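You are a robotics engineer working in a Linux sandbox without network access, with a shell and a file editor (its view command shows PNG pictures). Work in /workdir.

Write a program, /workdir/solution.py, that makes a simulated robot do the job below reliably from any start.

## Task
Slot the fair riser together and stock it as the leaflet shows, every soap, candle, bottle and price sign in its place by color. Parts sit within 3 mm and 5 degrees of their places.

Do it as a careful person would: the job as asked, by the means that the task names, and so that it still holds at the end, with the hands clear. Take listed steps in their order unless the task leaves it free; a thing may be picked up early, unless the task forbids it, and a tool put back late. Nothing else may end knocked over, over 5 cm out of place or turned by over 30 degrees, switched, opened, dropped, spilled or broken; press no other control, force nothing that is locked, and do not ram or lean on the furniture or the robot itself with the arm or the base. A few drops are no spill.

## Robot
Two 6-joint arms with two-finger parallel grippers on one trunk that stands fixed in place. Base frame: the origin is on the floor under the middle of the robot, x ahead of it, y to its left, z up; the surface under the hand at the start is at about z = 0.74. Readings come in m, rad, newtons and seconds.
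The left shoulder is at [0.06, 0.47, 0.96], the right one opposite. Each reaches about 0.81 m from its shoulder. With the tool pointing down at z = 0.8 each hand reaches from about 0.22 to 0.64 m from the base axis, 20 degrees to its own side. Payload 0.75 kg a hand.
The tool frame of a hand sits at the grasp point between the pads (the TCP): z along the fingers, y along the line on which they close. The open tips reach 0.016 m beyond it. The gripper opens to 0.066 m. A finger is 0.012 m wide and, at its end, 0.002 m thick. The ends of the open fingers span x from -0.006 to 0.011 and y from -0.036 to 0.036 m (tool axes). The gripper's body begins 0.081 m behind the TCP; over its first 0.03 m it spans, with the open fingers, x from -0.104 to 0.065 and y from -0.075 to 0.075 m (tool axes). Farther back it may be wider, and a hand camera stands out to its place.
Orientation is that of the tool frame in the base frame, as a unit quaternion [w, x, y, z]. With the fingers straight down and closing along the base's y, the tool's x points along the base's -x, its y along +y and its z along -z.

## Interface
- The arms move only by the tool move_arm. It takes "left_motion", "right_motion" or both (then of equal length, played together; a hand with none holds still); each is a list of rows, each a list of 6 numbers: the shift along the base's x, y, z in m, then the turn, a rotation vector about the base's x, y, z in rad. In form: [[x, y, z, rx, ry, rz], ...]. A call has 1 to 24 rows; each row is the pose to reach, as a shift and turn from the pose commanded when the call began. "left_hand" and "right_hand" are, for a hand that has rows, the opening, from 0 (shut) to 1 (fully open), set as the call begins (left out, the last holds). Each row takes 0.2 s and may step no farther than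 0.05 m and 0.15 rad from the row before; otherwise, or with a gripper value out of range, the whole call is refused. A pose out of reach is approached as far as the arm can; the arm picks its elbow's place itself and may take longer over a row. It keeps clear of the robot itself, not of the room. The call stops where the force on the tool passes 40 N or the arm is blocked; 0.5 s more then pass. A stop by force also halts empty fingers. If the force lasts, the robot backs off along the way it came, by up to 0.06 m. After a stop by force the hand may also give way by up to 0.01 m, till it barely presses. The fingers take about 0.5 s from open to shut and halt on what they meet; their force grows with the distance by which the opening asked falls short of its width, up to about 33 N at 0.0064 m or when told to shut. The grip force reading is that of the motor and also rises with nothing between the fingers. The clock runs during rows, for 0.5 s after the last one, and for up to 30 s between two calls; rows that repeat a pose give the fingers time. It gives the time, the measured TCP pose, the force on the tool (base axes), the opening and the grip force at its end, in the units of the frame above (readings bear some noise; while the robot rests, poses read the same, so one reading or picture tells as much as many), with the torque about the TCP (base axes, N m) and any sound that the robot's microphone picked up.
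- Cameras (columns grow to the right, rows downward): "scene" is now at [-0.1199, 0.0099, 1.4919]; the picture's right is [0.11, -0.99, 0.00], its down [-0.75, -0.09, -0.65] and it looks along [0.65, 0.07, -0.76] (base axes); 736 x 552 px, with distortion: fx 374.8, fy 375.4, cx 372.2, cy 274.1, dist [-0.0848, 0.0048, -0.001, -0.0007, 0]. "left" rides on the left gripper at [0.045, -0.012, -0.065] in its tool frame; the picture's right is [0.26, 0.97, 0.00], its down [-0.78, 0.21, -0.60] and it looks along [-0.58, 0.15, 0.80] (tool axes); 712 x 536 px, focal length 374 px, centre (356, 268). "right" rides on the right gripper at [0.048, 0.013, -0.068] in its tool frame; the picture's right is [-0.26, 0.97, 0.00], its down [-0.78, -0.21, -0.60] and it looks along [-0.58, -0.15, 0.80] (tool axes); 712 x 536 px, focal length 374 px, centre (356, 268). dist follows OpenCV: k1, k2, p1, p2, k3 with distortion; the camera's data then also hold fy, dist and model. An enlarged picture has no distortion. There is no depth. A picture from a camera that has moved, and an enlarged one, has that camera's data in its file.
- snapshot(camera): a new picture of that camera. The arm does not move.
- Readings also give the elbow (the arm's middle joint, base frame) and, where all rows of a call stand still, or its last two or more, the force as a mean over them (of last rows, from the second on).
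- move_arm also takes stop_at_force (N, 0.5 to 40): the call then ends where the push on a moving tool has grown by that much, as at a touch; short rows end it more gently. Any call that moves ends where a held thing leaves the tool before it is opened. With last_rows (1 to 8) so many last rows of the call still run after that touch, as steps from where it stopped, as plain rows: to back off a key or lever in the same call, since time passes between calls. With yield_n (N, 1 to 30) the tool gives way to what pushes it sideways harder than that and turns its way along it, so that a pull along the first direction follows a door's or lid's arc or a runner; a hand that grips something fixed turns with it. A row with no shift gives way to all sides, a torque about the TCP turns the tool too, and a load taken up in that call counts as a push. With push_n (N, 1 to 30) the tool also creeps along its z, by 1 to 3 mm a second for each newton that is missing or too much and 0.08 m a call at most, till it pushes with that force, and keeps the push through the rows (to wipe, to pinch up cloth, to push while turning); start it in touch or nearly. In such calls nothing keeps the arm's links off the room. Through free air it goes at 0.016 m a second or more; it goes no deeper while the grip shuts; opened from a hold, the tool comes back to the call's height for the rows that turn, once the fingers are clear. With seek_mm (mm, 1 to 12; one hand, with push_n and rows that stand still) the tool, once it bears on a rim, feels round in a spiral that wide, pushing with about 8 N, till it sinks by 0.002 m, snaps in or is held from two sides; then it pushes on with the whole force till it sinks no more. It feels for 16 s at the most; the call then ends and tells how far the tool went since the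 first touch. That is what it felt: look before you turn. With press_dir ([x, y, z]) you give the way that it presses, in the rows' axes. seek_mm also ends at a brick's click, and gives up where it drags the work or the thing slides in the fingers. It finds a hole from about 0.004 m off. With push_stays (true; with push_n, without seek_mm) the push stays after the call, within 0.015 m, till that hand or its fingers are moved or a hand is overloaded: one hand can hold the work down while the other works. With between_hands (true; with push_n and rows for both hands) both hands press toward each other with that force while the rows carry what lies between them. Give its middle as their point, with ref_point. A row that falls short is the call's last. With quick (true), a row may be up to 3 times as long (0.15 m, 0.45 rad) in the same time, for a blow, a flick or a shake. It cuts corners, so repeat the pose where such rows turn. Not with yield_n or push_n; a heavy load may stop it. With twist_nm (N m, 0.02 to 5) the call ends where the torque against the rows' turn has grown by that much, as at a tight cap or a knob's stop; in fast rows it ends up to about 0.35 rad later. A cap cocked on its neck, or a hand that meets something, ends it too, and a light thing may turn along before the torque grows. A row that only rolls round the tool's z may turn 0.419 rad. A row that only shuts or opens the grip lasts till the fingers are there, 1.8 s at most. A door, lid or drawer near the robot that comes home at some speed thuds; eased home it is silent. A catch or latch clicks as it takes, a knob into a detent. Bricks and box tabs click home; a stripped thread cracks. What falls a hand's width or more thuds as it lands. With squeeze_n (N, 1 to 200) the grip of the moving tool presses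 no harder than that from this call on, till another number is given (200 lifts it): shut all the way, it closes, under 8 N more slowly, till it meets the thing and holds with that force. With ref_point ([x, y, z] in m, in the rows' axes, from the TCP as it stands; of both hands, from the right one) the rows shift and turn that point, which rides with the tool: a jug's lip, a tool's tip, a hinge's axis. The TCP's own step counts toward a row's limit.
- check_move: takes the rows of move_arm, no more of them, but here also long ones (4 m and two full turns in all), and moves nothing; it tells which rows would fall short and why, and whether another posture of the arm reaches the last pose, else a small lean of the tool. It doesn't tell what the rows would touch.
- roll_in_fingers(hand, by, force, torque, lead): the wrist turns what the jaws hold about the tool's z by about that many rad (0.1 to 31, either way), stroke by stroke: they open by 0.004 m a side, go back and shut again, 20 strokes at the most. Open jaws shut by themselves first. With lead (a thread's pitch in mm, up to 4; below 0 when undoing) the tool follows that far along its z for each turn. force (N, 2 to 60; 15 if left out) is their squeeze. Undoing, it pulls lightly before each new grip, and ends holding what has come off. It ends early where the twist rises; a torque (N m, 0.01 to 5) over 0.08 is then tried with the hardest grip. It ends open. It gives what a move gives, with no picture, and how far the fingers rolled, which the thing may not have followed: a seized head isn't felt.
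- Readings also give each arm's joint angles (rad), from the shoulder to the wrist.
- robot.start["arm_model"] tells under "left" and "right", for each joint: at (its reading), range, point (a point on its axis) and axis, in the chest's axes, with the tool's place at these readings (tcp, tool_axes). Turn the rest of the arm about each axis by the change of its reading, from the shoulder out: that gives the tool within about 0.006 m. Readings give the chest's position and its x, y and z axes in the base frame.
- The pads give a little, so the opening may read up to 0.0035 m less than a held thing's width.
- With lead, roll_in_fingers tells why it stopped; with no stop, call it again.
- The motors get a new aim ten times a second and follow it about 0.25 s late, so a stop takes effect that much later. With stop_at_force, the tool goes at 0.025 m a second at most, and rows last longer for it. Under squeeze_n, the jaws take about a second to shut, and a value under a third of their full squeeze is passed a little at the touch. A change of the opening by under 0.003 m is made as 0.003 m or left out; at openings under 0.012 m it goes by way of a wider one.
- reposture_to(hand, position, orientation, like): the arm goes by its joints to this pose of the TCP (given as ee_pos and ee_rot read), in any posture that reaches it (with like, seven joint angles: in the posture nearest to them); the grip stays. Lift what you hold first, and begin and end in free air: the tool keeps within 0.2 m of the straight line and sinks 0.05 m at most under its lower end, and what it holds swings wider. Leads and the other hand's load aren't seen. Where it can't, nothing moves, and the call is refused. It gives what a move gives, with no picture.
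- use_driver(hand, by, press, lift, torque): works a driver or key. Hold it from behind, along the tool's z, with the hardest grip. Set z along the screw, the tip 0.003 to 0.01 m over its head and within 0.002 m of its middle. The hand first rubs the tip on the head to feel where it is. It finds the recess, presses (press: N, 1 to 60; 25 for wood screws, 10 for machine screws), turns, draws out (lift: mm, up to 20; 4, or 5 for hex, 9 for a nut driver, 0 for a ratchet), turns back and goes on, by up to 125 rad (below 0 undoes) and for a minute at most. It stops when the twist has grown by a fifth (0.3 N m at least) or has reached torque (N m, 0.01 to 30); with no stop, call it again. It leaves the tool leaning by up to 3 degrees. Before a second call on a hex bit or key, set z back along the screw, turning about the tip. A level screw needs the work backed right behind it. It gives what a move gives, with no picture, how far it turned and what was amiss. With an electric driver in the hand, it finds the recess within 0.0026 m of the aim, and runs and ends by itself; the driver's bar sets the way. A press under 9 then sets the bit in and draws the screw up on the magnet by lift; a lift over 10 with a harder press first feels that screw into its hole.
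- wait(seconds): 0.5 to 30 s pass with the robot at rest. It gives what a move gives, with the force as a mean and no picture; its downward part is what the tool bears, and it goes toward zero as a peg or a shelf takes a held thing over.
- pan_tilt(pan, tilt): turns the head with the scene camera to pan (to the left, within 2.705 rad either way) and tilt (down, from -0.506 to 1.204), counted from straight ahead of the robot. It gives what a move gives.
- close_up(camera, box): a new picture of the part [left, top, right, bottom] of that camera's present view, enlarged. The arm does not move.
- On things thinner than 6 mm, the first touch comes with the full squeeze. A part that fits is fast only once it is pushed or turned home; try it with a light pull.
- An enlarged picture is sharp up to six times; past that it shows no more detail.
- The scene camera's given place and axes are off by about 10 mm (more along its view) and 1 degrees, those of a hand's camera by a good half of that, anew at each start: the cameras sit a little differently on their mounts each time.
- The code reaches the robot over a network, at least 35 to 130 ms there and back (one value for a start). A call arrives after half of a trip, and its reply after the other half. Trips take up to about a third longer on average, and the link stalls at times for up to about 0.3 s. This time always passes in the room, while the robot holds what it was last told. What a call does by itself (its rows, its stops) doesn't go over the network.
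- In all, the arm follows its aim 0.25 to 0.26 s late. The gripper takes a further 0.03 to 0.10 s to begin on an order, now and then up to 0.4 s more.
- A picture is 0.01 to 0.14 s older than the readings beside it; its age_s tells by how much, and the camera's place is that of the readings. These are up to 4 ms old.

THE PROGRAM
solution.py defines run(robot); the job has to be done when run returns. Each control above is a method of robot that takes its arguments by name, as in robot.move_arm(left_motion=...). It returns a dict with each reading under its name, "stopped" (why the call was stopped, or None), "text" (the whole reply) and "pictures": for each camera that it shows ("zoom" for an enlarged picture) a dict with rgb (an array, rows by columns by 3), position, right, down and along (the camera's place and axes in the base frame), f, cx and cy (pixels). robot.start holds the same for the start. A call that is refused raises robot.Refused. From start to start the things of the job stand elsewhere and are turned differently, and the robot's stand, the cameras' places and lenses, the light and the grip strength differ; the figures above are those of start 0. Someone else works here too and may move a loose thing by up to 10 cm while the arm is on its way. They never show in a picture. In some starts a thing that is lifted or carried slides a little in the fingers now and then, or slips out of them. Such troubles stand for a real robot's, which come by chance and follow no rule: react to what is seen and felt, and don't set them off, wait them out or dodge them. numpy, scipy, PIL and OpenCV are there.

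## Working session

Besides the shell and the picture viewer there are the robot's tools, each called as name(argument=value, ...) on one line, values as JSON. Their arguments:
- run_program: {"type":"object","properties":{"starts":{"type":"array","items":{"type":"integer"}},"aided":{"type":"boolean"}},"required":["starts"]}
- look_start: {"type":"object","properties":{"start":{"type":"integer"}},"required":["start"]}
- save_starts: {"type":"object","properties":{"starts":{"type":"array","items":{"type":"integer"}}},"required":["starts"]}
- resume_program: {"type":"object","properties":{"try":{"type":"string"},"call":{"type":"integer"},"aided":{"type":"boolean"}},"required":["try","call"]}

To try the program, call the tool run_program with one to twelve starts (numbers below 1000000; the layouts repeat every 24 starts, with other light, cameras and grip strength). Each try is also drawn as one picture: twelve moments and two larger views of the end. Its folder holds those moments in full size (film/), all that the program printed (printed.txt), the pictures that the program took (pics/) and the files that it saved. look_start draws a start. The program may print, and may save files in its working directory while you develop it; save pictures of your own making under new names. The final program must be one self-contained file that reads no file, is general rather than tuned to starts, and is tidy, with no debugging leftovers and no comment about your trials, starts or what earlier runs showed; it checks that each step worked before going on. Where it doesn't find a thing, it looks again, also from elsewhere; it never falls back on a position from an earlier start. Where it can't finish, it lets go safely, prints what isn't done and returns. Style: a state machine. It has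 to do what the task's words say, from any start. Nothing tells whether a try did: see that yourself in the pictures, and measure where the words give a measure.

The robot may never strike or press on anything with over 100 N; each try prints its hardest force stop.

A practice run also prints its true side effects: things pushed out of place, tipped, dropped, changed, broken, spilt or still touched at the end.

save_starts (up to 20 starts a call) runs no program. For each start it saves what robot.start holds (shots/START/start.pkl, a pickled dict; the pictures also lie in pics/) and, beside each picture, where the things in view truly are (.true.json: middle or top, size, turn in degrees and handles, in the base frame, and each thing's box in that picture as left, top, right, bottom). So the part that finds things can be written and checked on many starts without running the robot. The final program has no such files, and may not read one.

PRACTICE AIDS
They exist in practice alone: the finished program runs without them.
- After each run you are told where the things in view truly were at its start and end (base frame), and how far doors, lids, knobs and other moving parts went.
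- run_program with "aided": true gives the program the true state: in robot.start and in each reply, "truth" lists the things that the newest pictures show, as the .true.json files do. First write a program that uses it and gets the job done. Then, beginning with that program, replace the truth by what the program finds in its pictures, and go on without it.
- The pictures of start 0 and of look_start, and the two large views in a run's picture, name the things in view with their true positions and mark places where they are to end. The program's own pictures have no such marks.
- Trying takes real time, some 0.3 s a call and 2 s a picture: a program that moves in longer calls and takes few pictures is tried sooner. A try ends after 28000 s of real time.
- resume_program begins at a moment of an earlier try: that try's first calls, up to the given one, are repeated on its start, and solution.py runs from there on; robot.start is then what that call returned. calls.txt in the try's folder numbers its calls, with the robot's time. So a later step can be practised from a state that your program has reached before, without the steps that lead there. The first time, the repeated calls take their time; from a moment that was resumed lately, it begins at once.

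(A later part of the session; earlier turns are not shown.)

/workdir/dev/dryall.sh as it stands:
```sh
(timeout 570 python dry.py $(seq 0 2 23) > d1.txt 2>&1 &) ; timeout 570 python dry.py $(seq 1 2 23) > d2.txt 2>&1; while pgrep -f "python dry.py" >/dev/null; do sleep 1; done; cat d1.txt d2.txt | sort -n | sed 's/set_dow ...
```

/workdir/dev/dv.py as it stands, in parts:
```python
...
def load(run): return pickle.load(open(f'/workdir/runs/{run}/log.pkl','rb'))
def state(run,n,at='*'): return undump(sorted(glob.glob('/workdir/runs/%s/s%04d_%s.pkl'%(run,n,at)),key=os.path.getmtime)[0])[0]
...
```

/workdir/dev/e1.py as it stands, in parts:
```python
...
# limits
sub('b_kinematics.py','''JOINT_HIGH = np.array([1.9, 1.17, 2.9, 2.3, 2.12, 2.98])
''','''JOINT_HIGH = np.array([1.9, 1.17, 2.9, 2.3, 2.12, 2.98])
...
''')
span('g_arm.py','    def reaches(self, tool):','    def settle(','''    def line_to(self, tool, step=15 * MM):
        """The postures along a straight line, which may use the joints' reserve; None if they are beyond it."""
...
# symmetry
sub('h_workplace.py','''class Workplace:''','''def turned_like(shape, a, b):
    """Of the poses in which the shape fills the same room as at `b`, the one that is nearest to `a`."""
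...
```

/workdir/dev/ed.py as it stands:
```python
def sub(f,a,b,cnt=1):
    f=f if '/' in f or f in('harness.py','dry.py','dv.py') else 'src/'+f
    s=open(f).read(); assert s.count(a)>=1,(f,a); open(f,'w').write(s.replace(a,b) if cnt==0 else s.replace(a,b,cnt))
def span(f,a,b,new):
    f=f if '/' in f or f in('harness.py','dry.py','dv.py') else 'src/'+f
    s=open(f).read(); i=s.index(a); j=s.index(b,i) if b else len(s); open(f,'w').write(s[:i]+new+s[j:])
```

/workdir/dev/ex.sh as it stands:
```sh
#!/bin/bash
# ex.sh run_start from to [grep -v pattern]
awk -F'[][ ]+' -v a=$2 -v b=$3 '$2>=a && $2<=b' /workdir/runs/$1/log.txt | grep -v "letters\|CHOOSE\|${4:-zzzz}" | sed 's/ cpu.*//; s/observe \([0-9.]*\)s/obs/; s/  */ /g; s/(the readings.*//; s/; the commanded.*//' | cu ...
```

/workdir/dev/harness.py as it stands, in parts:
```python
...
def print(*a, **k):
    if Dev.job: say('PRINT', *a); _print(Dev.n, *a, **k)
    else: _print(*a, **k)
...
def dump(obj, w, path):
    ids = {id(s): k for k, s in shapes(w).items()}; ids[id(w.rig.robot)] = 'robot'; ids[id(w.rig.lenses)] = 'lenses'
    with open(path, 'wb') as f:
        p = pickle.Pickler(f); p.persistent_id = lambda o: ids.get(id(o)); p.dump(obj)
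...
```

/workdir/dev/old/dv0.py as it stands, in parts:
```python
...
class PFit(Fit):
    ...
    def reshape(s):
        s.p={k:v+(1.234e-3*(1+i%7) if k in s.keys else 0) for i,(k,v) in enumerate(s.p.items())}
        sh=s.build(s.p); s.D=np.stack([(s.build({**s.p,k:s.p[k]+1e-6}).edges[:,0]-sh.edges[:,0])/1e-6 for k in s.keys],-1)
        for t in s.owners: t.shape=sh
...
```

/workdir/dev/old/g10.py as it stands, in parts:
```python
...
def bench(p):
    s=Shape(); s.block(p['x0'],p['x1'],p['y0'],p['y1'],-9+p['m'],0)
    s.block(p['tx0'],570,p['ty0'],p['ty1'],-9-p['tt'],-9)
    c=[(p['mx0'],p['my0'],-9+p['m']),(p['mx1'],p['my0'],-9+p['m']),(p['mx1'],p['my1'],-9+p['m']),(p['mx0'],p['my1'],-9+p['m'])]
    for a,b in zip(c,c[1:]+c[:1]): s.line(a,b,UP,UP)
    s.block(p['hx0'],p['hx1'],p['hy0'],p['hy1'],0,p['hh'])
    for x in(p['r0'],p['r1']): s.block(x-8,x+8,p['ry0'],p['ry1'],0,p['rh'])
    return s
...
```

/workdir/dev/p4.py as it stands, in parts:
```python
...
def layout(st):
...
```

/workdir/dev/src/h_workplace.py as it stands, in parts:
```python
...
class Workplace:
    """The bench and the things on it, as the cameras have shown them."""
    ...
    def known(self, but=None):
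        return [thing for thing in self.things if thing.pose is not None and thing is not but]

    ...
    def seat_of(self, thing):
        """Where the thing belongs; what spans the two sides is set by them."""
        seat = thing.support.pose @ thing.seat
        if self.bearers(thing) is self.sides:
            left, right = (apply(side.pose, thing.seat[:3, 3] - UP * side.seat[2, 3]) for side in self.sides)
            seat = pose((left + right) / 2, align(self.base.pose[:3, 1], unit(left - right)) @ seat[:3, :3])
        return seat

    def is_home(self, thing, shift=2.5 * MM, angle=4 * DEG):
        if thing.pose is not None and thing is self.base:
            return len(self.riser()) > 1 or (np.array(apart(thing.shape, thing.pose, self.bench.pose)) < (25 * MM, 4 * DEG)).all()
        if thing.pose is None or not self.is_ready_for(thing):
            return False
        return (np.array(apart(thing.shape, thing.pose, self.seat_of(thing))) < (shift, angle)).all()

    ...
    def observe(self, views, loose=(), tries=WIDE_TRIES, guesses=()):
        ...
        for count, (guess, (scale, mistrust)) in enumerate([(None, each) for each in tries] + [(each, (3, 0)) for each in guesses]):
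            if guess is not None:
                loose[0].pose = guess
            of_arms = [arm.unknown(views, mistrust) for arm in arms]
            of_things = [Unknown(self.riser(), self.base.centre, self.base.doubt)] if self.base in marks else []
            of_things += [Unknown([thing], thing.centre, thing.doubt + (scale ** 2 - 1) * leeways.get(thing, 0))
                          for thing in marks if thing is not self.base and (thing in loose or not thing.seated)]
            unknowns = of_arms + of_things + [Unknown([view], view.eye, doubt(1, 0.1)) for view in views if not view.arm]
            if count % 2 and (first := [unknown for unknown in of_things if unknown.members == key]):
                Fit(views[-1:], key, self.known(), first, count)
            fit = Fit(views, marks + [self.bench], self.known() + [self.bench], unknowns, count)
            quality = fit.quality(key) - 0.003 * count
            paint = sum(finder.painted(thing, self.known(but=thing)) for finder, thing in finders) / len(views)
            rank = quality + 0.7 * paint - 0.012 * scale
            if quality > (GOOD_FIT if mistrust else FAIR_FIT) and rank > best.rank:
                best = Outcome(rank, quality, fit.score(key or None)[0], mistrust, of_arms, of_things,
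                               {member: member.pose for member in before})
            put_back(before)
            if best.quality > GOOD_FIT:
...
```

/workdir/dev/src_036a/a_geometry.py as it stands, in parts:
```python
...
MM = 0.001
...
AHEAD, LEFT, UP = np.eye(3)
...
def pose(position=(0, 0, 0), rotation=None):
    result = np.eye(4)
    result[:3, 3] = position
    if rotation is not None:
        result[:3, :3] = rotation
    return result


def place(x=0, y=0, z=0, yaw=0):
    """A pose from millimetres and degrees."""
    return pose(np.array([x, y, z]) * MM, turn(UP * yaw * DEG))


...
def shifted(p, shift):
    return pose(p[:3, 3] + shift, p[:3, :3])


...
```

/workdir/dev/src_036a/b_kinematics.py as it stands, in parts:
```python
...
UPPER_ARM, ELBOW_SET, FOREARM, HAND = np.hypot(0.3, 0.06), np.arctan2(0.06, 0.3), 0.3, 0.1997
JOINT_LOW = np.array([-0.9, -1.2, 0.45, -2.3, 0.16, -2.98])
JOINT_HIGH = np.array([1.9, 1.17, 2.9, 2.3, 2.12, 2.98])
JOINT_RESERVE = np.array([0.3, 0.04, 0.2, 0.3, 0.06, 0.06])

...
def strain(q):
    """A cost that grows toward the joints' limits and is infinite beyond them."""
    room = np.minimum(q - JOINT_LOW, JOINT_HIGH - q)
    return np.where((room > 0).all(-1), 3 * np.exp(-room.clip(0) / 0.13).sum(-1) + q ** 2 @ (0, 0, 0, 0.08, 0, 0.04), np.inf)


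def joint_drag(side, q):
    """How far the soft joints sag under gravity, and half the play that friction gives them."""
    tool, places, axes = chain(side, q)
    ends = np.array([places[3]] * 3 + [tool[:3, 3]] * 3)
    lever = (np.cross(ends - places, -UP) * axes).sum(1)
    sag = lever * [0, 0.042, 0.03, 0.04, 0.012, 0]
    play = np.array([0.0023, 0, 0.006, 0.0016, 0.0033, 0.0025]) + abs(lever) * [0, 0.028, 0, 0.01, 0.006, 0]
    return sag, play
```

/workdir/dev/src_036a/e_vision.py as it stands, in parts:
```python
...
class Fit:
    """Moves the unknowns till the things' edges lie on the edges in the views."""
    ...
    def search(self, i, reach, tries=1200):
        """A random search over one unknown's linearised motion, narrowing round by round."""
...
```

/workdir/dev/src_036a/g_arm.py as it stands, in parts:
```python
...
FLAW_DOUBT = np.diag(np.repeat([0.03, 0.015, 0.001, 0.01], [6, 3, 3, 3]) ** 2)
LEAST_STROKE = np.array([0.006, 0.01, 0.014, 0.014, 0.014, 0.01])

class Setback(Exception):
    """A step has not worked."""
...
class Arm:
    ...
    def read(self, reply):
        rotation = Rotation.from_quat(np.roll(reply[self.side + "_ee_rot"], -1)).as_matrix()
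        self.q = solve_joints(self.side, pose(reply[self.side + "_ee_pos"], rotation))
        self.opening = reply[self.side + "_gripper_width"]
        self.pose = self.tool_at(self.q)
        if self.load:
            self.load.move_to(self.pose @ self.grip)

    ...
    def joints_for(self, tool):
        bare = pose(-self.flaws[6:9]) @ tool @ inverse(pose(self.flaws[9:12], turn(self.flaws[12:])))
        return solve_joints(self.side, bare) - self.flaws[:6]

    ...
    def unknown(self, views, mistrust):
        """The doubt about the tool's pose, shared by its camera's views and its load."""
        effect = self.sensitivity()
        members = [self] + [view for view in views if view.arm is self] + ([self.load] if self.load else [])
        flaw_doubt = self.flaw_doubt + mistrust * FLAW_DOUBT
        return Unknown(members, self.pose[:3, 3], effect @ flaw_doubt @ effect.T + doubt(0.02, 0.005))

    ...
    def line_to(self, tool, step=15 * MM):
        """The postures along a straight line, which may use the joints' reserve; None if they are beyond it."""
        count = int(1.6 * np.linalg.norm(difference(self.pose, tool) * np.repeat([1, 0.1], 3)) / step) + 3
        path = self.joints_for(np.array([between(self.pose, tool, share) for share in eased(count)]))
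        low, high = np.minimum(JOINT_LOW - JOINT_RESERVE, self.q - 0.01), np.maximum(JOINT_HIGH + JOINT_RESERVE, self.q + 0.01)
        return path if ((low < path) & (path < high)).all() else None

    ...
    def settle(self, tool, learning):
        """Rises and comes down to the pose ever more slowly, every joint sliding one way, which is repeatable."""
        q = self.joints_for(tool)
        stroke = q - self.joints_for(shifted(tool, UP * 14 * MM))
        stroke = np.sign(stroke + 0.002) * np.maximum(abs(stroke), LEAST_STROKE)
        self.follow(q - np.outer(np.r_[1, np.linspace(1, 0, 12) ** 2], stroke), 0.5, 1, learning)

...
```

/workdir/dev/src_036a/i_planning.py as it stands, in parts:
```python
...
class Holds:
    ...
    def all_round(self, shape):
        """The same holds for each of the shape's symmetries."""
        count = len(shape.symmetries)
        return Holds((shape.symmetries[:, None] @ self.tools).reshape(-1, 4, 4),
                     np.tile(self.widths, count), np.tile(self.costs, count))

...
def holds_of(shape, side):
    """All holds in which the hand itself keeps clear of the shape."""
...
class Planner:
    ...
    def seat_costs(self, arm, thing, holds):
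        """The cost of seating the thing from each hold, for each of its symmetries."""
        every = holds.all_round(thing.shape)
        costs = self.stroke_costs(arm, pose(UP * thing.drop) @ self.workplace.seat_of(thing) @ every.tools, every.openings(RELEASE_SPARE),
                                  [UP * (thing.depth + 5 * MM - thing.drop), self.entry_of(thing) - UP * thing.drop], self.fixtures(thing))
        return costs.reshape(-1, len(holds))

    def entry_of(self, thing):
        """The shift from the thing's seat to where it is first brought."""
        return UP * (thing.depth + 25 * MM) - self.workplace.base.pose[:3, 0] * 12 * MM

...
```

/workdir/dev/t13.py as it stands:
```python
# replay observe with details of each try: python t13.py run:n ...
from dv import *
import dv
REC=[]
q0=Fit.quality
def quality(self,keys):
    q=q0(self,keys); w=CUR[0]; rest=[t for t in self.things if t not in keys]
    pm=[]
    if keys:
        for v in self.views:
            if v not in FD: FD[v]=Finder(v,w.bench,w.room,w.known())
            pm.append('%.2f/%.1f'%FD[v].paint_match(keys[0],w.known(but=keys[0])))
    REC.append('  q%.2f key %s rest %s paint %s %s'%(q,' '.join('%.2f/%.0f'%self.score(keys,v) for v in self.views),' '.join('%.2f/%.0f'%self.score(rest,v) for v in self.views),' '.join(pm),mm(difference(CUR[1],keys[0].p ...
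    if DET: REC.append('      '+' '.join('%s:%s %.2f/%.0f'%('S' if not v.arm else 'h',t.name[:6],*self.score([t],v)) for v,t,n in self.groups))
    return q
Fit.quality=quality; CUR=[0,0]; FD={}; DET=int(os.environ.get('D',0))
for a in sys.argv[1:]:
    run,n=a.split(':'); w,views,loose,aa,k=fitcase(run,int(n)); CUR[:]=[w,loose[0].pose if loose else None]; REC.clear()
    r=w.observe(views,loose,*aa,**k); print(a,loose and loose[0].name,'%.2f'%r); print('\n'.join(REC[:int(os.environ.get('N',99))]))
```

```bash
cd /workdir/dev; python - <<'E'
from ed import *
sub('h_workplace.py','''            if count % 2 and (first := [unknown for unknown in of_things if unknown.members == key]):
                Fit(views[-1:], key, self.known(), first, count)
''','''            if count % 2 and views[1:]:
                Fit(views[1:], key, self.known(), [unknown for unknown in of_things if unknown.members == key], count)
''')
E
python t13.py 035_start43:202
cat > t31.py <<'E'
# elbow angle at seating vs number of settles / misses
from dv import *
import re
rows=[]
for run in sorted(glob.glob('/workdir/runs/03[1-5]_start*')):
    run=os.path.basename(run)
    if not os.path.exists('/workdir/runs/%s/log.txt'%run): continue
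    cur=None
    for l in open('/workdir/runs/%s/log.txt'%run):
        m=re.match(r'\[\s*(\d+)\s+(\d+)\] ([A-Z_]{4,}) ',l)
        if m and m[3]=='BRING': cur=dict(run=run,n=int(m[1]),settle=[],wd=0,name=l.split('BRING ')[1].split(' left')[0].split(' right')[0] or l.split('BRING ')[1][:10],q=None); rows.append(cur)
        if cur and m and m[3]=='INSERT' and cur['q'] is None:
            try: j=state(run,int(m[1]),'insert'); cur['q']=j.arm.q; cur['name']=j.thing.name
            except Exception as e: pass
        if cur and m and m[3] in('WITHDRAW','FEEL'): cur['wd']+=1
        m=re.search(r'settle (\S+)',l)
        if cur and m: cur['settle'].append(float(m[1]))
rows=[r for r in rows if r['q'] is not None]
pickle.dump(rows,open('elb.pkl','wb'))
E=np.array([r['q'][2] for r in rows])
for a,b in zip((0,.5,.6,.7,.8,.9,1,1.2,1.5,2),(.5,.6,.7,.8,.9,1,1.2,1.5,2,3)):
    s=[r for r in rows if a<=r['q'][2]<b]
    if s: print(a,b,len(s),'settles %.1f'%np.mean([len(r['settle']) for r in s]),'median %.2f'%np.median(sum([r['settle'][2:] for r in s],[]) or [0]),'wd %.2f'%np.mean([r['wd'] for r in s]),dict(Counter(r['name'].split()[-1] for r in s)))
E
python t31.py
```

```text
035_start43:202 candle shelf 0.88
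  q0.26 key 0.23/344 0.91/361 rest 0.86/828 0.35/265 paint 0.76/0.7 0.37/0.7 (-0.5 -0.3 -8.2 |0.6 -0.1 0.2)
  q0.74 key 0.84/342 0.91/365 rest 0.87/799 0.74/273 paint 0.95/0.7 0.37/0.7 (0.7 -0.5 -3.7 |0.2 0.0 0.1)
0 0.5 4 settles 16.8 median 1.71 wd 1.25 {'shelf': 1, 'header': 2, 'candle': 1}
0.5 0.6 6 settles 7.3 median 0.79 wd 0.17 {'sign': 3, 'header': 2, 'side': 1}
0.6 0.7 10 settles 12.4 median 0.63 wd 0.00 {'rail': 1, 'header': 3, 'candle': 3, 'bottle': 2, 'side': 1}
0.7 0.8 20 settles 5.0 median 0.72 wd 0.05 {'shelf': 5, 'bottle': 4, 'candle': 7, 'side': 1, 'header': 3}
0.8 0.9 40 settles 6.5 median 0.69 wd 0.00 {'side': 4, 'shelf': 8, 'sign': 9, 'bottle': 5, 'candle': 7, 'header': 6, 'rail': 1}
0.9 1 33 settles 6.7 median 0.76 wd 0.45 {'shelf': 5, 'bottle': 3, 'side': 7, 'candle': 2, 'sign': 14, 'header': 2}
1 1.2 63 settles 10.6 median 0.87 wd 0.97 {'side': 9, 'bottle': 14, 'candle': 4, 'sign': 14, 'shelf': 15, 'header': 1, 'rail': 1, 'soap': 5}
1.2 1.5 118 settles 6.7 median 0.71 wd 0.16 {'header': 5, 'bottle': 21, 'candle': 11, 'soap': 20, 'sign': 20, 'side': 18, 'shelf': 21, 'rail': 2}
1.5 2 99 settles 7.6 median 0.93 wd 0.26 {'candle': 22, 'soap': 31, 'shelf': 12, 'rail': 10, 'sign': 13, 'side': 3, 'bottle': 8}
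2 3 15 settles 9.4 median 0.84 wd 0.00 {'side': 5, 'rail': 5, 'soap': 5}
```

```bash
cd /workdir/dev; python - <<'E'
from ed import *
sub('b_kinematics.py','JOINT_LOW = np.array([-0.9, -1.2, 0.45,','JOINT_LOW = np.array([-0.9, -1.2, 0.55,')
sub('b_kinematics.py','JOINT_RESERVE = np.array([0.3, 0.04, 0.2,','JOINT_RESERVE = np.array([0.3, 0.04, 0.3,')
sub('g_arm.py','''        q = self.joints_for(tool)
        stroke = q - self.joints_for(shifted(tool, UP * 14 * MM))
        stroke = np.sign(stroke + 0.002)''','''        q, raised = self.joints_for(np.array([tool, shifted(tool, UP * 14 * MM)]))
        if min(q[2], raised[2]) < STRAIGHT_ELBOW or self.line_to(tool) is None:
            raise Setback(f"the {self.side} arm can't reach")
        stroke = q - raised
        stroke = np.sign(stroke + 0.002)''')
sub('g_arm.py','''LEAST_STROKE =''','''STRAIGHT_ELBOW = 0.42
LEAST_STROKE =''')
E
grep -n "entry_of" src/*.py; cat dry.py | head -70
```

```text
src/i_planning.py:133:                                  [UP * (thing.depth + 5 * MM - thing.drop), self.entry_of(thing) - UP * thing.drop], self.fixtures(thing))
src/i_planning.py:136:    def entry_of(self, thing):
src/j_job.py:313:        entry = shifted(self.workplace.seat_of(thing), self.planner.entry_of(thing))
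# the state machine on true layouts, without robot or pictures
from dv import *
from p4 import layout
import dv
G=dv.__dict__
rng=np.random.default_rng(1); LOG=[]; T=[0]
def sync(a):
    a.pose=a.tool_at(a.q)
    if a.load: a.load.move_to(a.pose@a.grip)
def follow(self,path,pace=0.9,rest=1,learning=0):
    q=self.q
    for g in path: T[0]+=0.2*self.rows_needed(q,g,pace); q=g
    T[0]+=0.7+0.2*rest; self.q=q+rng.normal(0,0.002,6); sync(self)
def nudge(self,s): self.q=self.joints_for(shifted(self.pose,s)); sync(self); T[0]+=1.3
def opening(self,o): self.opening=min(o,FULL_OPENING) if o>0 else JOB[0].hold.widths[0]-0.0004; T[0]+=1.3
def jump(self,q): self.q=q; self.adrift=False; sync(self)
Arm.follow,Arm.nudge,Arm.set_opening,Arm.jump=follow,nudge,opening,jump
Rig.view=lambda *a,**k: 1
def observe(self,views,loose=(),*a,**k):
    for arm in self.rig.arms:
        if arm.load in loose: arm.load.pose=twist(np.r_[rng.normal(0,0.0003,3),rng.normal(0,0.003,3)],arm.pose[:3,3])@arm.load.pose; arm.hold(arm.load)
    return 1
Workplace.observe=observe; Workplace.panorama=lambda s:1; Workplace.seek=lambda *a,**k:None; Workplace.read_lettering=lambda *a:False; Job.lies_as_expected=lambda s:True
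JOB=[None]
fp=Planner.find_path
def find_path(self,arm,goal):
    t0=time.time(); p=fp(self,arm,goal); q=np.vstack([np.linspace(a,b,20) for a,b in zip([arm.q,*p],p)])
    g=arm.gaps(q,arm.opening,self.workplace.obstacles(arm,but=arm.load),arm.load); ends=min(g[0],g[-1])
    if time.time()-t0>3 or g.min()<min(ends-0.003,0.008): LOG.append('{path %.0fs gap %.0f/%.0f}'%(time.time()-t0,g.min()*1e3,ends*1e3))
    return p
Planner.find_path=find_path
def enter(self,state):
    n=state.__name__
    B0=self.workplace.base.pose; r=state()
    if n=='plan' and (not LOG or self.thing is not LAST[0]): LOG.append('\n  '*V+'| '+''.join(x[:2] for x in self.thing.name.split())); LAST[0]=self.thing
    if n=='tow':
        LOG.append('t')
        if r==self.tow:
            h=self.hold.tools[0]; p0=apply(B0@h,PINCH_POINT); p1=apply(self.arm.pose,PINCH_POINT); u=unit((p0-B0[:3,3])*(1,1,0)); L=0.148+TRUE_AXLE; B=B0
            for k in range(20):
                u=B[:3,:3]@unit(apply(h,PINCH_POINT)*(1,1,0)); d=(p1-p0)*(1,1,0)/20*0.85; B=twist(np.r_[d,0,0,np.cross(u,d)[2]/L],apply(B@h,PINCH_POINT))@B
            self.thing.pose=B
        if V: LOG.append(str(flattened(inverse(self.workplace.bench.pose)@self.thing.pose).round()))
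    if n=='grasp': LOG.append(self.arm.side[0].upper()+('!' if 'side' in self.thing.name and self.hold.widths[0]>0.02 else ''))
    if n in('set_down','put_away','recover','report'): LOG.append(n)
    if n=='bring': LOG.append('%.0f'%self.planner.seat_costs(self.arm,self.thing,Holds([inverse(self.arm.grip)],[self.arm.width],[0])).min())
    return r if sum(self.setbacks.values())<15 and not (V and n=='choose' and self.due is not self.workplace.base) else None
Job.enter=enter; LAST=[None]; V=int(os.environ.get('V',0)); TRUE_AXLE=float(os.environ.get('AX',0.14))
G['print']=lambda *a: LOG.append('<<'+' '.join(a)+'>>')
if sys.argv[0].endswith('dry.py'):
  for st in [int(a) for a in sys.argv[1:]] or range(24):
    job=JOB[0]=layout(st); LOG.clear(); T[0]=0; t0=time.time(); job.workplace.base.seated=job.workplace.is_home(job.workplace.base)
    for t in job.workplace.things:
        t.mark=1
        if t.pose is None: t.pose=job.workplace.seat_of(t); t.pose[2,3]=3; t.seated=True
    job.run(job.review); sys.stdout.write('%d sim %.0f cpu %.0f '%(st,T[0],time.time()-t0)+' '.join(LOG)+'\n'); sys.stdout.flush()
```

```bash
cd /workdir/dev; cat > t32.py <<'E'
from dv import *
Q=[]
for f in sorted(glob.glob('/workdir/runs/03[1-5]_start*/moves.pkl')):
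    for m in pickle.load(open(f,'rb')):
        if m[7] in(0.8,0.35): Q.append((f.split('/')[3],m[9],m[2]))
q=np.array([x[2] for x in Q]); print(len(q),q.min(0),q.max(0))
print(Counter((x[0],x[1]) for x in Q if ((x[2]<JOINT_LOW-JOINT_RESERVE)|(x[2]>JOINT_HIGH+JOINT_RESERVE)).any() or x[2][2]<0.42))
E
python t32.py; bash dryall.sh | cut -c1-260
```

```text
3175 [-0.07  0.19  0.2  -2.36  0.13 -2.75] [1.21 1.2  2.38 1.98 1.72 2.84]
Counter({('035_start37', 'header'): 31, ('035_start35', 'teal candle'): 25})
                                          ^^^^^^^^
                                          ^^^^^^^^
                                   ~~~~~^^
                                   ~~~~~^^
    B0=self.workplace.base.pose; r=state()
    B0=self.workplace.base.pose; r=state()
    job.run(job.review); sys.stdout.write('%d %.0f%.0f '%(st,T[0],time.time()-t0)+' '.join(LOG)+'\n'); sys.stdout.flush()
    job.run(job.review); sys.stdout.write('%d %.0f%.0f '%(st,T[0],time.time()-t0)+' '.join(LOG)+'\n'); sys.stdout.flush()
    outward = sign.pose[:3, 1] * np.sign((view.eye - sign.centre) @ sign.pose[:3, 1])
    outward = sign.pose[:3, 1] * np.sign((view.eye - sign.centre) @ sign.pose[:3, 1])
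    self.workplace.read_price(view, sign)
    self.workplace.read_price(view, sign)
    state = self.enter(state)
    state = self.enter(state)
    ~~~~~~~^^^^^^^^^^^^
    ~~~~~~~^^^^^^^^^^^^
    ~~~~~~~~~~~~~~~~~~~~~~~~~^^^^^^^^^^^^
    ~~~~~~~~~~~~~~~~~~~~~~~~~^^^^^^^^^^^^
  File "/workdir/dev/dry.py", line 34, in enter
  File "/workdir/dev/dry.py", line 34, in enter
  File "/workdir/dev/dry.py", line 56, in <module>
  File "/workdir/dev/dry.py", line 56, in <module>
  File "/workdir/dev/src/h_workplace.py", line 182, in read_price
  File "/workdir/dev/src/h_workplace.py", line 182, in read_price
  File "/workdir/dev/src/j_job.py", line 142, in review
  File "/workdir/dev/src/j_job.py", line 142, in review
  File "/workdir/dev/src/j_job.py", line 33, in run
  File "/workdir/dev/src/j_job.py", line 33, in run
AttributeError: 'int' object has no attribute 'eye'
AttributeError: 'int' object has no attribute 'eye'
Traceback (most recent call last):
Traceback (most recent call last):
1 1233 lesi R L! 1 risi R 2 sosh L 0 cash L 1 bosh L P s L P s L P s L P s L P s L P s L P s L P s L P s L P s L P s L P s L P s L P s <<Not done: bottle shelf, header, rail, blue bottle, white bottle, orange bottle, yellow candle, red candle,teal candle, pink
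```

```bash
cd /workdir/dev; python - <<'E'
from ed import *
sub('b_kinematics.py','JOINT_LOW = np.array([-0.9, -1.2, 0.55,','JOINT_LOW = np.array([-0.9, -1.2, 0.45,')
sub('b_kinematics.py','JOINT_RESERVE = np.array([0.3, 0.04, 0.3,','JOINT_RESERVE = np.array([0.3, 0.04, 0.2,')
sub('dry.py','Workplace.read_lettering=lambda *a:False;','Workplace.read_lettering=Workplace.read_price=lambda *a:False;')
E
cat p4.py | head -40; grep -n "teal candle" /workdir/runs/035_start35/log.txt | head -12 | cut -c1-150
```

```text
# offline feasibility of the planner on the true layouts
from dv import *
NAMES={'base':'riser base','left side':'stepped side','right side':'stepped side','rail':'front rail','header':'header sign'}
def tname(n): return NAMES.get(n,n.replace(' sign',' price sign') if 'sign' in n else n.replace(' soap',' guest soap').replace(' candle',' travel candle'))
class Fake:
    def __init__(s,st): s.start=pickle.load(open(f'/workdir/shots/{st%24}/start.pkl','rb'))
def layout(st):
    job=Job(Fake(st)); w=job.workplace; th=truth(st); r=th['front rail'][0]
    w.bench.pose=w.room.pose=pose([*r['centre'][:2],TRAY_TOP],about(2,r['yaw']*DEG))@place(35,190); B=w.bench.pose
    for t in w.things:
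        L=th.get(tname(t.name))
        if 'bottle' in t.name and 'shelf' not in t.name: t.pose=B@place(*{'b':(100,-355),'o':(25,-360),'w':(-60,-355)}[t.name[0]])
        elif t.name=='blue sign': t.pose=B@HOLDER_SLOTS[2]
        elif L:
            x=L[-1 if t.name=='right side' else 0]; t.pose=pose([*x['centre'][:2],x['centre'][2]-x['size'][2]/2+0.006*(x['tilt']>0)],about(2,(x['yaw']+90*(t.name=='base'))*DEG))
    for a in job.rig.arms: a.q=solve_joints(a.side,PARKED[a.side]); a.pose=a.tool_at(a.q)
    return job
if sys.argv[0].endswith('p4.py'):
  for st in [int(a) for a in sys.argv[1:]] or range(24):
    job=layout(st); w=job.workplace; P=job.planner; out=[]; t0=time.time()
    for t in w.things[1:]:
        n=''.join(x[:2] for x in t.name.split())
        if t.pose is not None:
            S=P.seating_holds(t)
            try: c,a,h=P.choose_pick(t,S); out.append('%s %s%.0f'%(n,a.side[0].upper(),c))
            except Setback: out.append('%s FAIL(%s)'%(n,','.join('%.0f'%s.costs.min() for s in S.values())))
        t.pose=w.seat_of(t); t.seated=True
    print(st,w.base.pose[:2,3],'%.0fs'%(time.time()-t0),' '.join(out),flush=True)
634:[ 491   816] PLAN teal candle left  cpu 81
636:[ 491   816] APPROACH teal candle right at [ 0.  0. 24.] z [ 0.5   0.5  -0.71] y [ 0.71 -0.71  0.  ] cpu 81
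638:[ 494   822]   observe 0.1s q0.86 n1 r:0.90/192 key 0.89/168 teal candle(-0.3 0.6 -0.4 |0.6 0.1 -0.0) right(0.9 0.4 0.9 |0.1 -0.2 -0.0)
641:[ 497   826]   observe 0.1s q0.73 n1 r:0.85/214 key 0.86/204 teal candle(0.3 0.2 0.3 |0.1 -0.1 0.0)
642:[ 497   826] GRASP teal candle right  cpu 81
645:[ 500   831] ROUTE teal candle right  cpu 81
646:[ 500   831] BRING teal candle right  cpu 81
648:[ 504   839]   observe 0.4s q0.70 n1 S:0.84/564 key 0.59/8 r:0.81/769 key 0.93/212 teal candle(1.5 1.4 -0.1 |2.5 -0.7 -0.1) right(1.0 -0.1 -0.2 |-
650:[ 504   839] ALIGN teal candle right  cpu 82
655:[ 508   847]   observe 0.3s q0.66 n1 S:0.83/559 key 0.00/2 r:0.85/630 key 0.94/208 teal candle(0.3 0.1 0.2 |-0.0 0.1 -0.1)
669:[ 516   868]   observe 0.7s q0.66 n3 S:0.83/558 key 0.00/2 r:0.85/642 key 0.94/208 teal candle(0.3 0.1 -0.3 |0.1 0.1 0.0)
671:[ 516   868] INSERT teal candle right  cpu 84
```

```bash
cd /workdir/dev; cat > t33.py <<'E'
from p4 import *
def lowest(arm,w,P,t,holds):
    every=holds.all_round(t.shape); tools=w.seat_of(t)@every.tools
    return np.min([arm.joints_for(pose(s)@tools)[:,2] for s in (0*UP,UP*(t.depth+17*MM),P.entry_of(t))],0).reshape(-1,len(holds))
for st in [int(a) for a in sys.argv[1:]]:
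    job=layout(st); w=job.workplace; P=job.planner; out=[]
    if not w.is_home(w.base): w.base.pose=w.bench.pose@place(-5,5)
    for t in w.things[1:]:
        n=''.join(x[:2] for x in t.name.split()); opts=[]
        if n in('lesi','risi','bosh','he','whbo','orbo','blbo','teca','blsi','cash'):
          for arm in job.rig.arms:
            h=holds_of(t.shape,arm.side); c=P.seat_costs(arm,t,h)+h.costs; e=lowest(arm,w,P,t,h); ok=np.isfinite(c); opts+=list(zip(c[ok],e[ok]))
          opts.sort(); far=[o for o in opts if o[1]>0.62]
          if opts[0][1]<0.7: out.append('%s %.1f@%.2f>%s'%(n,*opts[0],'%.1f@%.2f'%far[0] if far else 'max%.2f'%max(o[1] for o in opts)))
        t.pose=w.seat_of(t); t.seated=True
    print(st,w.base.pose[:2,3],' '.join(out),flush=True)
E
(python t33.py $(seq 0 2 23) > a1.txt & python t33.py $(seq 1 2 23) > a2.txt; wait); cat a1.txt a2.txt | sort -n;  W=130 bash ex.sh 035_start35 504 525 | head -40
```

```text
0 [0.5 0.1] 
1 [0.55 0.15] bosh 4.0@0.45>max0.49
2 [0.51 0.19] 
3 [0.5 0.2] 
4 [0.5 0.1] 
5 [0.45 0.15] 
6 [0.44 0.05] 
7 [0.49 0.2 ] 
8 [0.45 0.1 ] 
9 [0.5  0.25] 
10 [0.45 0.15] 
11 [0.46 0.18] 
12 [0.51 0.2 ] 
13 [0.51 0.2 ] 
14 [0.44 0.16] 
15 [0.5  0.15] he 1.8@0.66>1.8@0.66
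16 [0.45 0.16] 
17 [0.45 0.05] 
18 [0.45 0.15] 
19 [0.45 0.15] 
20 [0.5 0.2] 
21 [0.45 0.1 ] 
22 [0.44 0.15] 
23 [0.45 0.15] 
[ 504 839] obs q0.70 n1 S:0.84/564 key 0.59/8 r:0.81/769 key 0.93/212 teal candle(1.5 1.4 -0.1 |2.5 -0.7 -0.1) right(1.0 -0.1 -0.2
[ 504 839] to seat (-12.2 0.9 26.6 |2.0 -0.4 -0.1) misfit 12.18
[ 504 839] ALIGN teal candle right 
[ 505 843] move r 13 (0.7 -0.5 2.6 |0.3 -0.2 -0.0) F [4.8, 8.4, -3.3] w 43.7
[ 505 843] settle 0.74
[ 506 847] move r 13 (-0.6 -0.6 -3.2 |-0.3 0.2 -0.1) F [1.8, 4.1, -5.2] w 43.7
[ 506 847] settle 0.76
[ 508 847] obs q0.66 n1 S:0.83/559 key 0.00/2 r:0.85/630 key 0.94/208 teal candle(0.3 0.1 0.2 |-0.0 0.1 -0.1)
[ 508 847] to seat (-0.9 -0.7 5.0 |-0.4 0.3 -0.2) misfit 0.91
[ 509 851] move r 13 (0.5 -0.8 -2.7 |-0.2 -0.0 0.0) F [12.0, 21.9, -4.9] w 43.7
[ 509 851] settle 0.90
[ 510 854] move r 13 (0.7 1.5 11.2 |0.3 -0.5 0.2) F [5.3, 10.5, 0.9] w 43.7
[ 510 854] settle 1.69
[ 511 858] move r 13 (-0.3 -0.7 -3.2 |-0.2 0.2 -0.0) F [11.3, 20.2, -2.8] w 43.7
[ 511 858] settle 0.78
[ 512 861] move r 13 (0.1 -0.9 -3.2 |-0.2 -0.1 0.1) F [7.8, 15.7, -4.0] w 43.7
[ 512 861] settle 1.01
[ 513 864] move r 13 (-0.7 0.7 1.4 |0.0 0.1 0.0) F [9.1, 17.1, -3.5] w 43.7
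[ 513 864] settle 0.70
[ 514 868] move r 13 (-0.2 -0.3 -0.5 |-0.1 0.1 0.1) F [11.1, 19.8, -3.5] w 43.7
[ 514 868] settle 0.37
[ 516 868] obs q0.66 n3 S:0.83/558 key 0.00/2 r:0.85/642 key 0.94/208 teal candle(0.3 0.1 -0.3 |0.1 0.1 0.0)
[ 516 868] to seat (-0.0 0.0 7.1 |0.0 0.2 0.1) misfit 0.04
[ 516 868] INSERT teal candle right 
[ 517 871] nudge -9.1 (0.8 1.3 -1.8 |0.5 -0.3 -0.0) F [2.0, 3.7, -1.6]
[ 519 871] obs q0.62 n12 S:0.83/562 key 0.13/4 r:0.85/642 key 0.94/209 teal candle(0.2 0.2 -0.0 |0.0 0.1 0.0)
[ 519 871] to seat (0.5 1.6 5.3 |0.6 0.0 0.1) misfit 1.56
[ 519 871] WITHDRAW teal candle right 
[ 520 877] move r 4 (-1.3 0.4 -3.9 |-0.1 0.2 0.2) F [8.0, 16.2, -3.1] w 43.7
[ 522 877] obs q0.66 n8 S:0.83/562 key 0.00/2 r:0.85/670 key 0.93/208 teal candle(0.4 0.3 -0.6 |0.1 0.1 -0.0) candle shelf(-0.2 0.
[ 522 877] to seat (-0.2 2.0 12.5 |0.6 0.3 0.4) misfit 2.02
[ 522 877] ALIGN teal candle right 
[ 523 884] move r 13 (0.3 0.0 1.6 |0.1 0.1 -0.2) F [5.4, 10.3, -2.8] w 43.7
[ 523 884] settle 0.34
[ 524 887] move r 13 (-0.9 0.7 -1.1 |0.1 0.2 -0.1) F [4.2, 7.6, -3.5] w 43.7
[ 524 887] settle 0.99
```

```bash
cd /workdir/dev; python - <<'E'
import pickle
for r in pickle.load(open('elb.pkl','rb')):
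    if r['q'][2]<0.66: print(r['run'],r['n'],r['name'],r['q'].round(2),len(r['settle']),r['wd'])
E
ls -d /workdir/runs/*_start{1,25,49} 2>/dev/null | tr '\n' ' '
```

```text
031_start25 367 bottle shelf [ 0.39  1.12  0.42  0.73  1.31 -1.21] 4 0
031_start25 977 yellow sign [ 0.57  1.16  0.55  1.07  1.03 -1.37] 7 0
031_start28 1140 blue sign [ 0.92  1.01  0.6  -0.75  1.1   1.09] 4 0
031_start31 477 header [0.18 0.87 0.49 0.71 1.63 1.83] 4 0
031_start33 208 header [ 0.14  0.78  0.6   0.79  1.56 -1.4 ] 6 0
031_start36 242 header [0.1  0.88 0.61 1.04 1.55 1.68] 45 0
035_start26 78 right side [ 1.07  1.14  0.58 -0.73  1.1   1.36] 8 0
035_start26 218 header [0.07 0.93 0.53 1.16 1.58 1.69] 3 0
035_start26 529 teal candle [ 0.99  1.13  0.64 -0.52  0.35 -2.48] 6 0
035_start27 553 teal candle [ 1.03  1.14  0.62 -0.61  0.36  0.66] 5 0
035_start27 721 yellow sign [0.75 1.11 0.52 0.65 0.99 2.09] 16 1
035_start35 500 teal candle [ 1.06  1.17  0.41 -0.28  0.87 -2.75] 27 3
035_start37 267 header [0.07 0.99 0.4  1.09 1.65 1.72] 32 2
035_start63 460 orange bottle [ 0.86  1.05  0.64 -0.03  0.37  0.1 ] 2 0
035_start65 338 blue bottle [ 0.88  1.04  0.62  0.32  0.49 -0.29] 6 0
035_start68 220 header [0.12 0.8  0.6  0.85 1.57 1.79] 5 0
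/workdir/runs/002_start1 /workdir/runs/012_start1 /workdir/runs/015_start1 /workdir/runs/020_start1 /workdir/runs/031_start25 
```

```bash
cd /workdir/dev; python - <<'E'
from ed import *
sub('b_kinematics.py','JOINT_LOW = np.array([-0.9, -1.2, 0.45,','JOINT_LOW = np.array([-0.9, -1.2, 0.37,')
sub('b_kinematics.py','JOINT_RESERVE = np.array([0.3, 0.04, 0.2,','JOINT_RESERVE = np.array([0.3, 0.04, 0.12,')
span('b_kinematics.py','''    """A cost that grows toward the joints' limits''','def joint_drag','''    """A cost that grows toward the joints' limits and a straight elbow, and is infinite beyond the limits."""
    room = np.minimum(q - JOINT_LOW, JOINT_HIGH - q)
    stretch = 5 + 5 * np.tanh((0.55 - q[..., 2]) / 0.08)
    cost = 3 * np.exp(-room.clip(0) / 0.13).sum(-1) + q ** 2 @ (0, 0, 0, 0.08, 0, 0.04) + stretch
    return np.where((room > 0).all(-1), cost, np.inf)


''')
sub('g_arm.py','STRAIGHT_ELBOW = 0.42','STRAIGHT_ELBOW = 0.3')
E
bash dryall.sh | cut -c1-260
```

```text
0 1299 lesi R L! 1 risi R 1 sosh L 0 cash L 0 bosh L s L 2 he R L 1 ra R 2 blbo R s L 0 whbo R s L 0 orbo R 1 yeca R s L 0 reca R 2 |teca R 1 piso L 0 grso L 1 puso L 1 blsi R 4 yesi R 1 pisi R 0
1 1399 lesi R L! 2 risi R 2 sosh L 0 cash L 0 bosh L R L 6 he R L 1 ra R 3 blbo R s L 0 whbo R s L 0 orbo R s L 0 yeca R s L 0 reca R s L 0 |teca R s L 1 piso L 0 grso L 1 puso L 1 blsi R L 1 yesi R 4 pisi R 1
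2 1406 lesi R L! 1 risi R 3 sosh L 0 cash L 0 bosh L 1 he L 2 ra L 2 blbo R s L 0 whbo R s L 0 orbo R s L 0 yeca R s L 0 reca R s L 0 |teca R s L 0 piso L 0 grso L 1 puso L 1 blsi R L 1 yesi R L 1 pisi R 2
3 1319 lesi L 2 risi R L! 8 sosh L 0 cash L 0 bosh L 1 he L 1 ra L 2 blbo R s L 0 whbo R s L 0 orbo R s L 0 yeca R s L 0 reca R s L 0 |teca R s L 0 piso L 0 grso L 1 puso L 1 blsi R L 1 yesi L R 3 pisi R 2
4 1372 lesi R L! 1 risi R 1 sosh L 0 cash L 0 bosh L s L 1 he R L 1 ra R 2 blbo R s L 0 whbo R s L 0 orbo R 1 yeca R s L 0 reca R 2 |teca R 1 piso L 0 grso L 1 puso L 1 blsi R 3 yesi R 1 pisi R 0
5 1261 lesi R L! 0 risi R 1 sosh L 0 cash L 0 bosh L 0 he L 0 ra L 2 blbo R s L 0 whbo R s L 0 orbo R 1 yeca R s L 0 reca R 3 |teca R 1 piso L 1 grso L 1 puso L 1 blsi R L 1 yesi R 1 pisi R 1
6 1292 lesi R L! 1 risi R 0 sosh L 0 cash L 0 bosh L 1 he R L 0 ra R 2 blbo R s L 0 whbo R 1 orbo R 0 yeca R 2 reca R 1 |teca R 0 piso L 0 grso L 1 puso R 1 blsi R 0 yesi R 0 pisi R 0
7 2286 bosh L P s piso L P s grso L P s puso L P s ba Lttttttt Ltttt Lttttt Ltt Lttt Ltt lesi L 2 risi R L! 5 bosh L P s sosh L 0 cash L 0 bosh L 0 he L 1 ra L 2 blbo R s L 0 whbo R s L 0 orbo R s L 0 yeca R s L 0 reca R s L 0 |teca R s L 0 piso L 0 grso L 1 p
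8 1288 lesi R L! 0 risi R 0 sosh L 0 cash L 0 bosh L 0 he R L 0 ra R 2 blbo R s L 0 whbo R s L 0 orbo R 0 yeca R s L 0 reca R 1 |teca R 1 piso L 0 grso L 1 puso L 1 blsi R 1 yesi R 0 pisi R 0
9 1343 lesi L 2 risi L 0 sosh L 0 cash L 0 bosh L 0 he L 1 ra L 2 blbo R s L 0 whbo L 0 orbo R s L 0 yeca R s L 0 reca R s L 0 |teca R s L 0 piso L 1 grso L 1 puso L 1 blsi R L 1 yesi L 0 pisi L 0
10 1344 lesi R L! 0 risi R 1 sosh L 0 cash L 0 bosh L 0 he L 0 ra L 2 blbo R s L 0 whbo R s L 0 orbo R 1 yeca R s L 0 reca R 3 |teca R 1 piso L 1 grso L 1 puso L 1 blsi R L 1 yesi R 1 pisi R 1
11 1258 lesi L 2 risi R 2 sosh L 0 cash L 0 bosh L 0 he L 0 ra L 2 blbo R s L 0 whbo L 0 orbo R s L 0 yeca R s L 0 reca R s L 0 |teca R 5 piso L 0 grso L 1 puso L 1 blsi R L 1 yesi R 2 pisi R 1
12 1354 lesi L 2 risi L! R! 2 sosh L 0 cash L 0 bosh L 1 he L 2 ra L 2 blbo R s L 0 whbo R s L 0 orbo R s L 0 yeca R s L 0 reca R s L 0 |teca R s L 0 piso L 0 grso L 1 puso L 1 blsi R L 1 yesi R L 1 pisi R 2
13 1284 lesi L 2 risi L! 1 sosh L 0 cash L 0 bosh L s L 0 he L 2 ra L 2 blbo R s L 0 whbo R s L 0 orbo R s L 0 yeca R s L 0 reca R s L 0 |teca R s L 0 piso L 0 grso L 1 puso L 1 blsi R L 1 yesi R L 1 pisi R 2
14 1359 lesi R L! 0 risi R 1 sosh L 0 cash L 0 bosh L 1 he L 0 ra L 2 blbo R s L 0 whbo R s L 0 orbo R 2 yeca R s L 0 reca R s L 0 |teca R 1 piso L 0 grso L 1 puso L 1 blsi R L 1 yesi R 1 pisi R 1
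15 1376 lesi R L! 1 risi R 1 sosh L 0 cash L 0 bosh L 1 he R L 1 ra R 2 blbo R s L 0 whbo R s L 0 orbo R s L 0 yeca R s L 0 reca R s L 0 |teca R 3 piso L 0 grso L 1 puso L 1 blsi R L 1 yesi R 2 pisi R 1
16 1189 lesi R L! 0 risi R 1 sosh L 0 cash L 0 bosh L s L 1 he L 0 ra L 2 blbo R s L 0 whbo R s L 0 orbo R 2 yeca R s L 0 reca R s L 0 |teca R 1 piso L 1 grso L 1 puso L 1 blsi R L 1 yesi R 1 pisi R 1
17 1168 lesi R L! 1 risi R 0 sosh L 0 cash L P s L 1 bosh L 4 he R L 0 ra R 2 blbo R s L 0 whbo R 1 orbo R 0 yeca R 1 reca R 1 |teca R 0 piso L 0 grso L 1 puso R 0 blsi R 0 yesi R 0 pisi R 0
18 1220 lesi R L! 0 risi R 1 sosh L 0 cash L 0 bosh L 1 he L 0 ra L 2 blbo R s L 0 whbo R s L 0 orbo R 1 yeca R s L 0 reca R 3 |teca R 1 piso L 0 grso L 1 puso L 1 blsi R L 1 yesi R 1 pisi R 0
19 1238 lesi R L! 1 risi R 1 sosh L 0 cash L 0 bosh L 0 he L 0 ra L 2 blbo R s L 0 whbo R s L 0 orbo R 1 yeca R s L 0 reca R 3 |teca R 1 piso L 0 grso L 1 puso L 1 blsi R L 1 yesi R 1 pisi R 1
20 1310 lesi L 2 risi R L! 9 sosh L 0 cash L 0 bosh L 0 he L 1 ra L 2 blbo R s L 0 whbo R s L 0 orbo R s L 0 yeca R s L 0 reca R s L 0 |teca R s L 0 piso L 0 grso L 1 puso L 1 blsi R L 3 yesi R L 1 pisi R 1
21 1204 lesi R L! 0 risi R 0 sosh L 0 cash L 0 bosh L 0 he R L 0 ra R 3 blbo R s L 0 whbo R s L 0 orbo R 0 yeca R s L 0 reca R 1 |teca R 1 piso L 0 grso L 1 puso L 1 blsi R 1 yesi R 0 pisi R 0
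22 1927 bosh L P s piso L P s grso L P s puso L P s ba Ltttttt Ltttttt Ltttt Ltt lesi R L! 0 risi R 1 bosh L P s sosh L 0 cash L 0 bosh L 0 he L 0 ra R 3 blbo R s L 0 whbo R s L 0 orbo R 2 yeca R s L 0 reca R 3 |teca R 1 piso L 1 grso L 0 puso L 1 blsi R L 1 y
23 1255 lesi R L! 0 risi R 1 sosh L 0 cash L 0 bosh L 0 he L 0 ra L 2 blbo R s L 0 whbo R s L 0 orbo R 1 yeca R s L 0 reca R 3 |teca R 1 piso L 0 grso L 0 puso L 1 blsi R L 1 yesi R 1 pisi R 1
```

```bash
cd /workdir/dev; cat ends.py; python ends.py 035
```

```text
from dv import *
import re
ims=[]
for d in sorted(glob.glob('/workdir/runs/%s_start*'%sys.argv[1]),key=lambda d:int(d.split('start')[1])):
    if len(sys.argv)>2 and d.split('start')[1] not in sys.argv[2:]: continue
    f=sorted(glob.glob(d+'/k*.pkl'))[-1]; w,views,things,k=undump(f); v=views[0]; v.rgb=cv2.imdecode(v.rgb,1)
    u=v.project(apply(w.base.pose,[[0,0,0.11]]))[0][0].astype(int); im=np.pad(v.rgb,((300,300),(300,300),(0,0)))[u[1]+300-170:u[1]+300+190,u[0]+300-210:u[0]+300+210].copy()
    cv2.putText(im,d.split('start')[1],(5,25),0,0.8,(255,0,255),2); ims.append(im)
mont(ims,4,scale=0.85)
```

View /workdir/v/a.png

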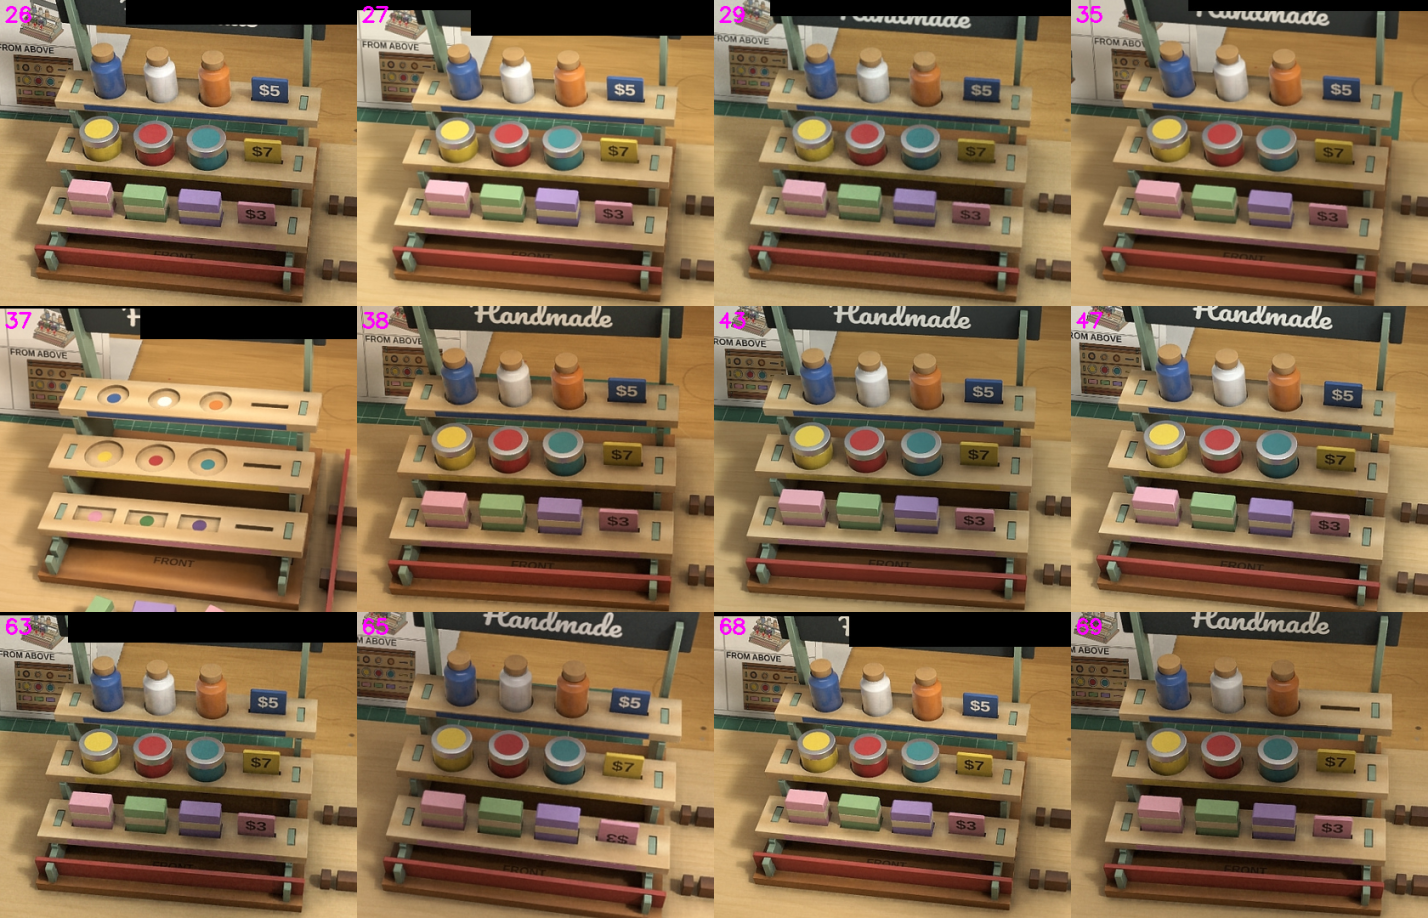

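```bash
cd /workdir/dev; ls /workdir/runs/035_start38 | grep -v -E '^[sfko][0-9]{4}'; cat > t34.py <<'E'
from dv import *
import re
for d in sorted(glob.glob('/workdir/runs/035_start*')):
    run=os.path.basename(d); L=open(d+'/log.txt').read()
    ns=[int(n) for n in re.findall(r'\[\s*(\d+)\s+\d+\] GRASP header',L)]; nb=[int(n) for n in re.findall(r'\[\s*(\d+)\s+\d+\] RELEASE header',L)]
    ro=[int(n) for n in re.findall(r'\[\s*(\d+)\s+\d+\] ROUTE header',L)];br=[int(n) for n in re.findall(r'\[\s*(\d+)\s+\d+\] BRING header',L)]
    if not nb: continue
    a=state(run,ns[0],'grasp').thing.pose; r=state(run,ro[-1],'route').thing.pose; b=state(run,br[-1],'bring').thing.pose; e=state(run,nb[-1],'release').thing.pose
    flip=np.sign(r[:3,1]@b[:3,1]); print(run,len(ns),'face to robot was facing y=%+.0f in the rack'%(np.sign(-e[0,1])*flip*a[1,1]))
E
python t34.py
```

```text
calls.txt
film
film.png
lenses.pkl
log.txt
moves.pkl
pics
printed.txt
solution.py
035_start26 1 face to robot was facing y=-1 in the rack
035_start27 1 face to robot was facing y=-1 in the rack
035_start29 1 face to robot was facing y=-1 in the rack
035_start35 1 face to robot was facing y=-1 in the rack
035_start37 3 face to robot was facing y=+1 in the rack
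035_start38 1 face to robot was facing y=-1 in the rack
035_start43 1 face to robot was facing y=-1 in the rack
035_start47 1 face to robot was facing y=-1 in the rack
035_start63 1 face to robot was facing y=-1 in the rack
035_start65 2 face to robot was facing y=-1 in the rack
035_start68 1 face to robot was facing y=-1 in the rack
035_start69 2 face to robot was facing y=-1 in the rack
```

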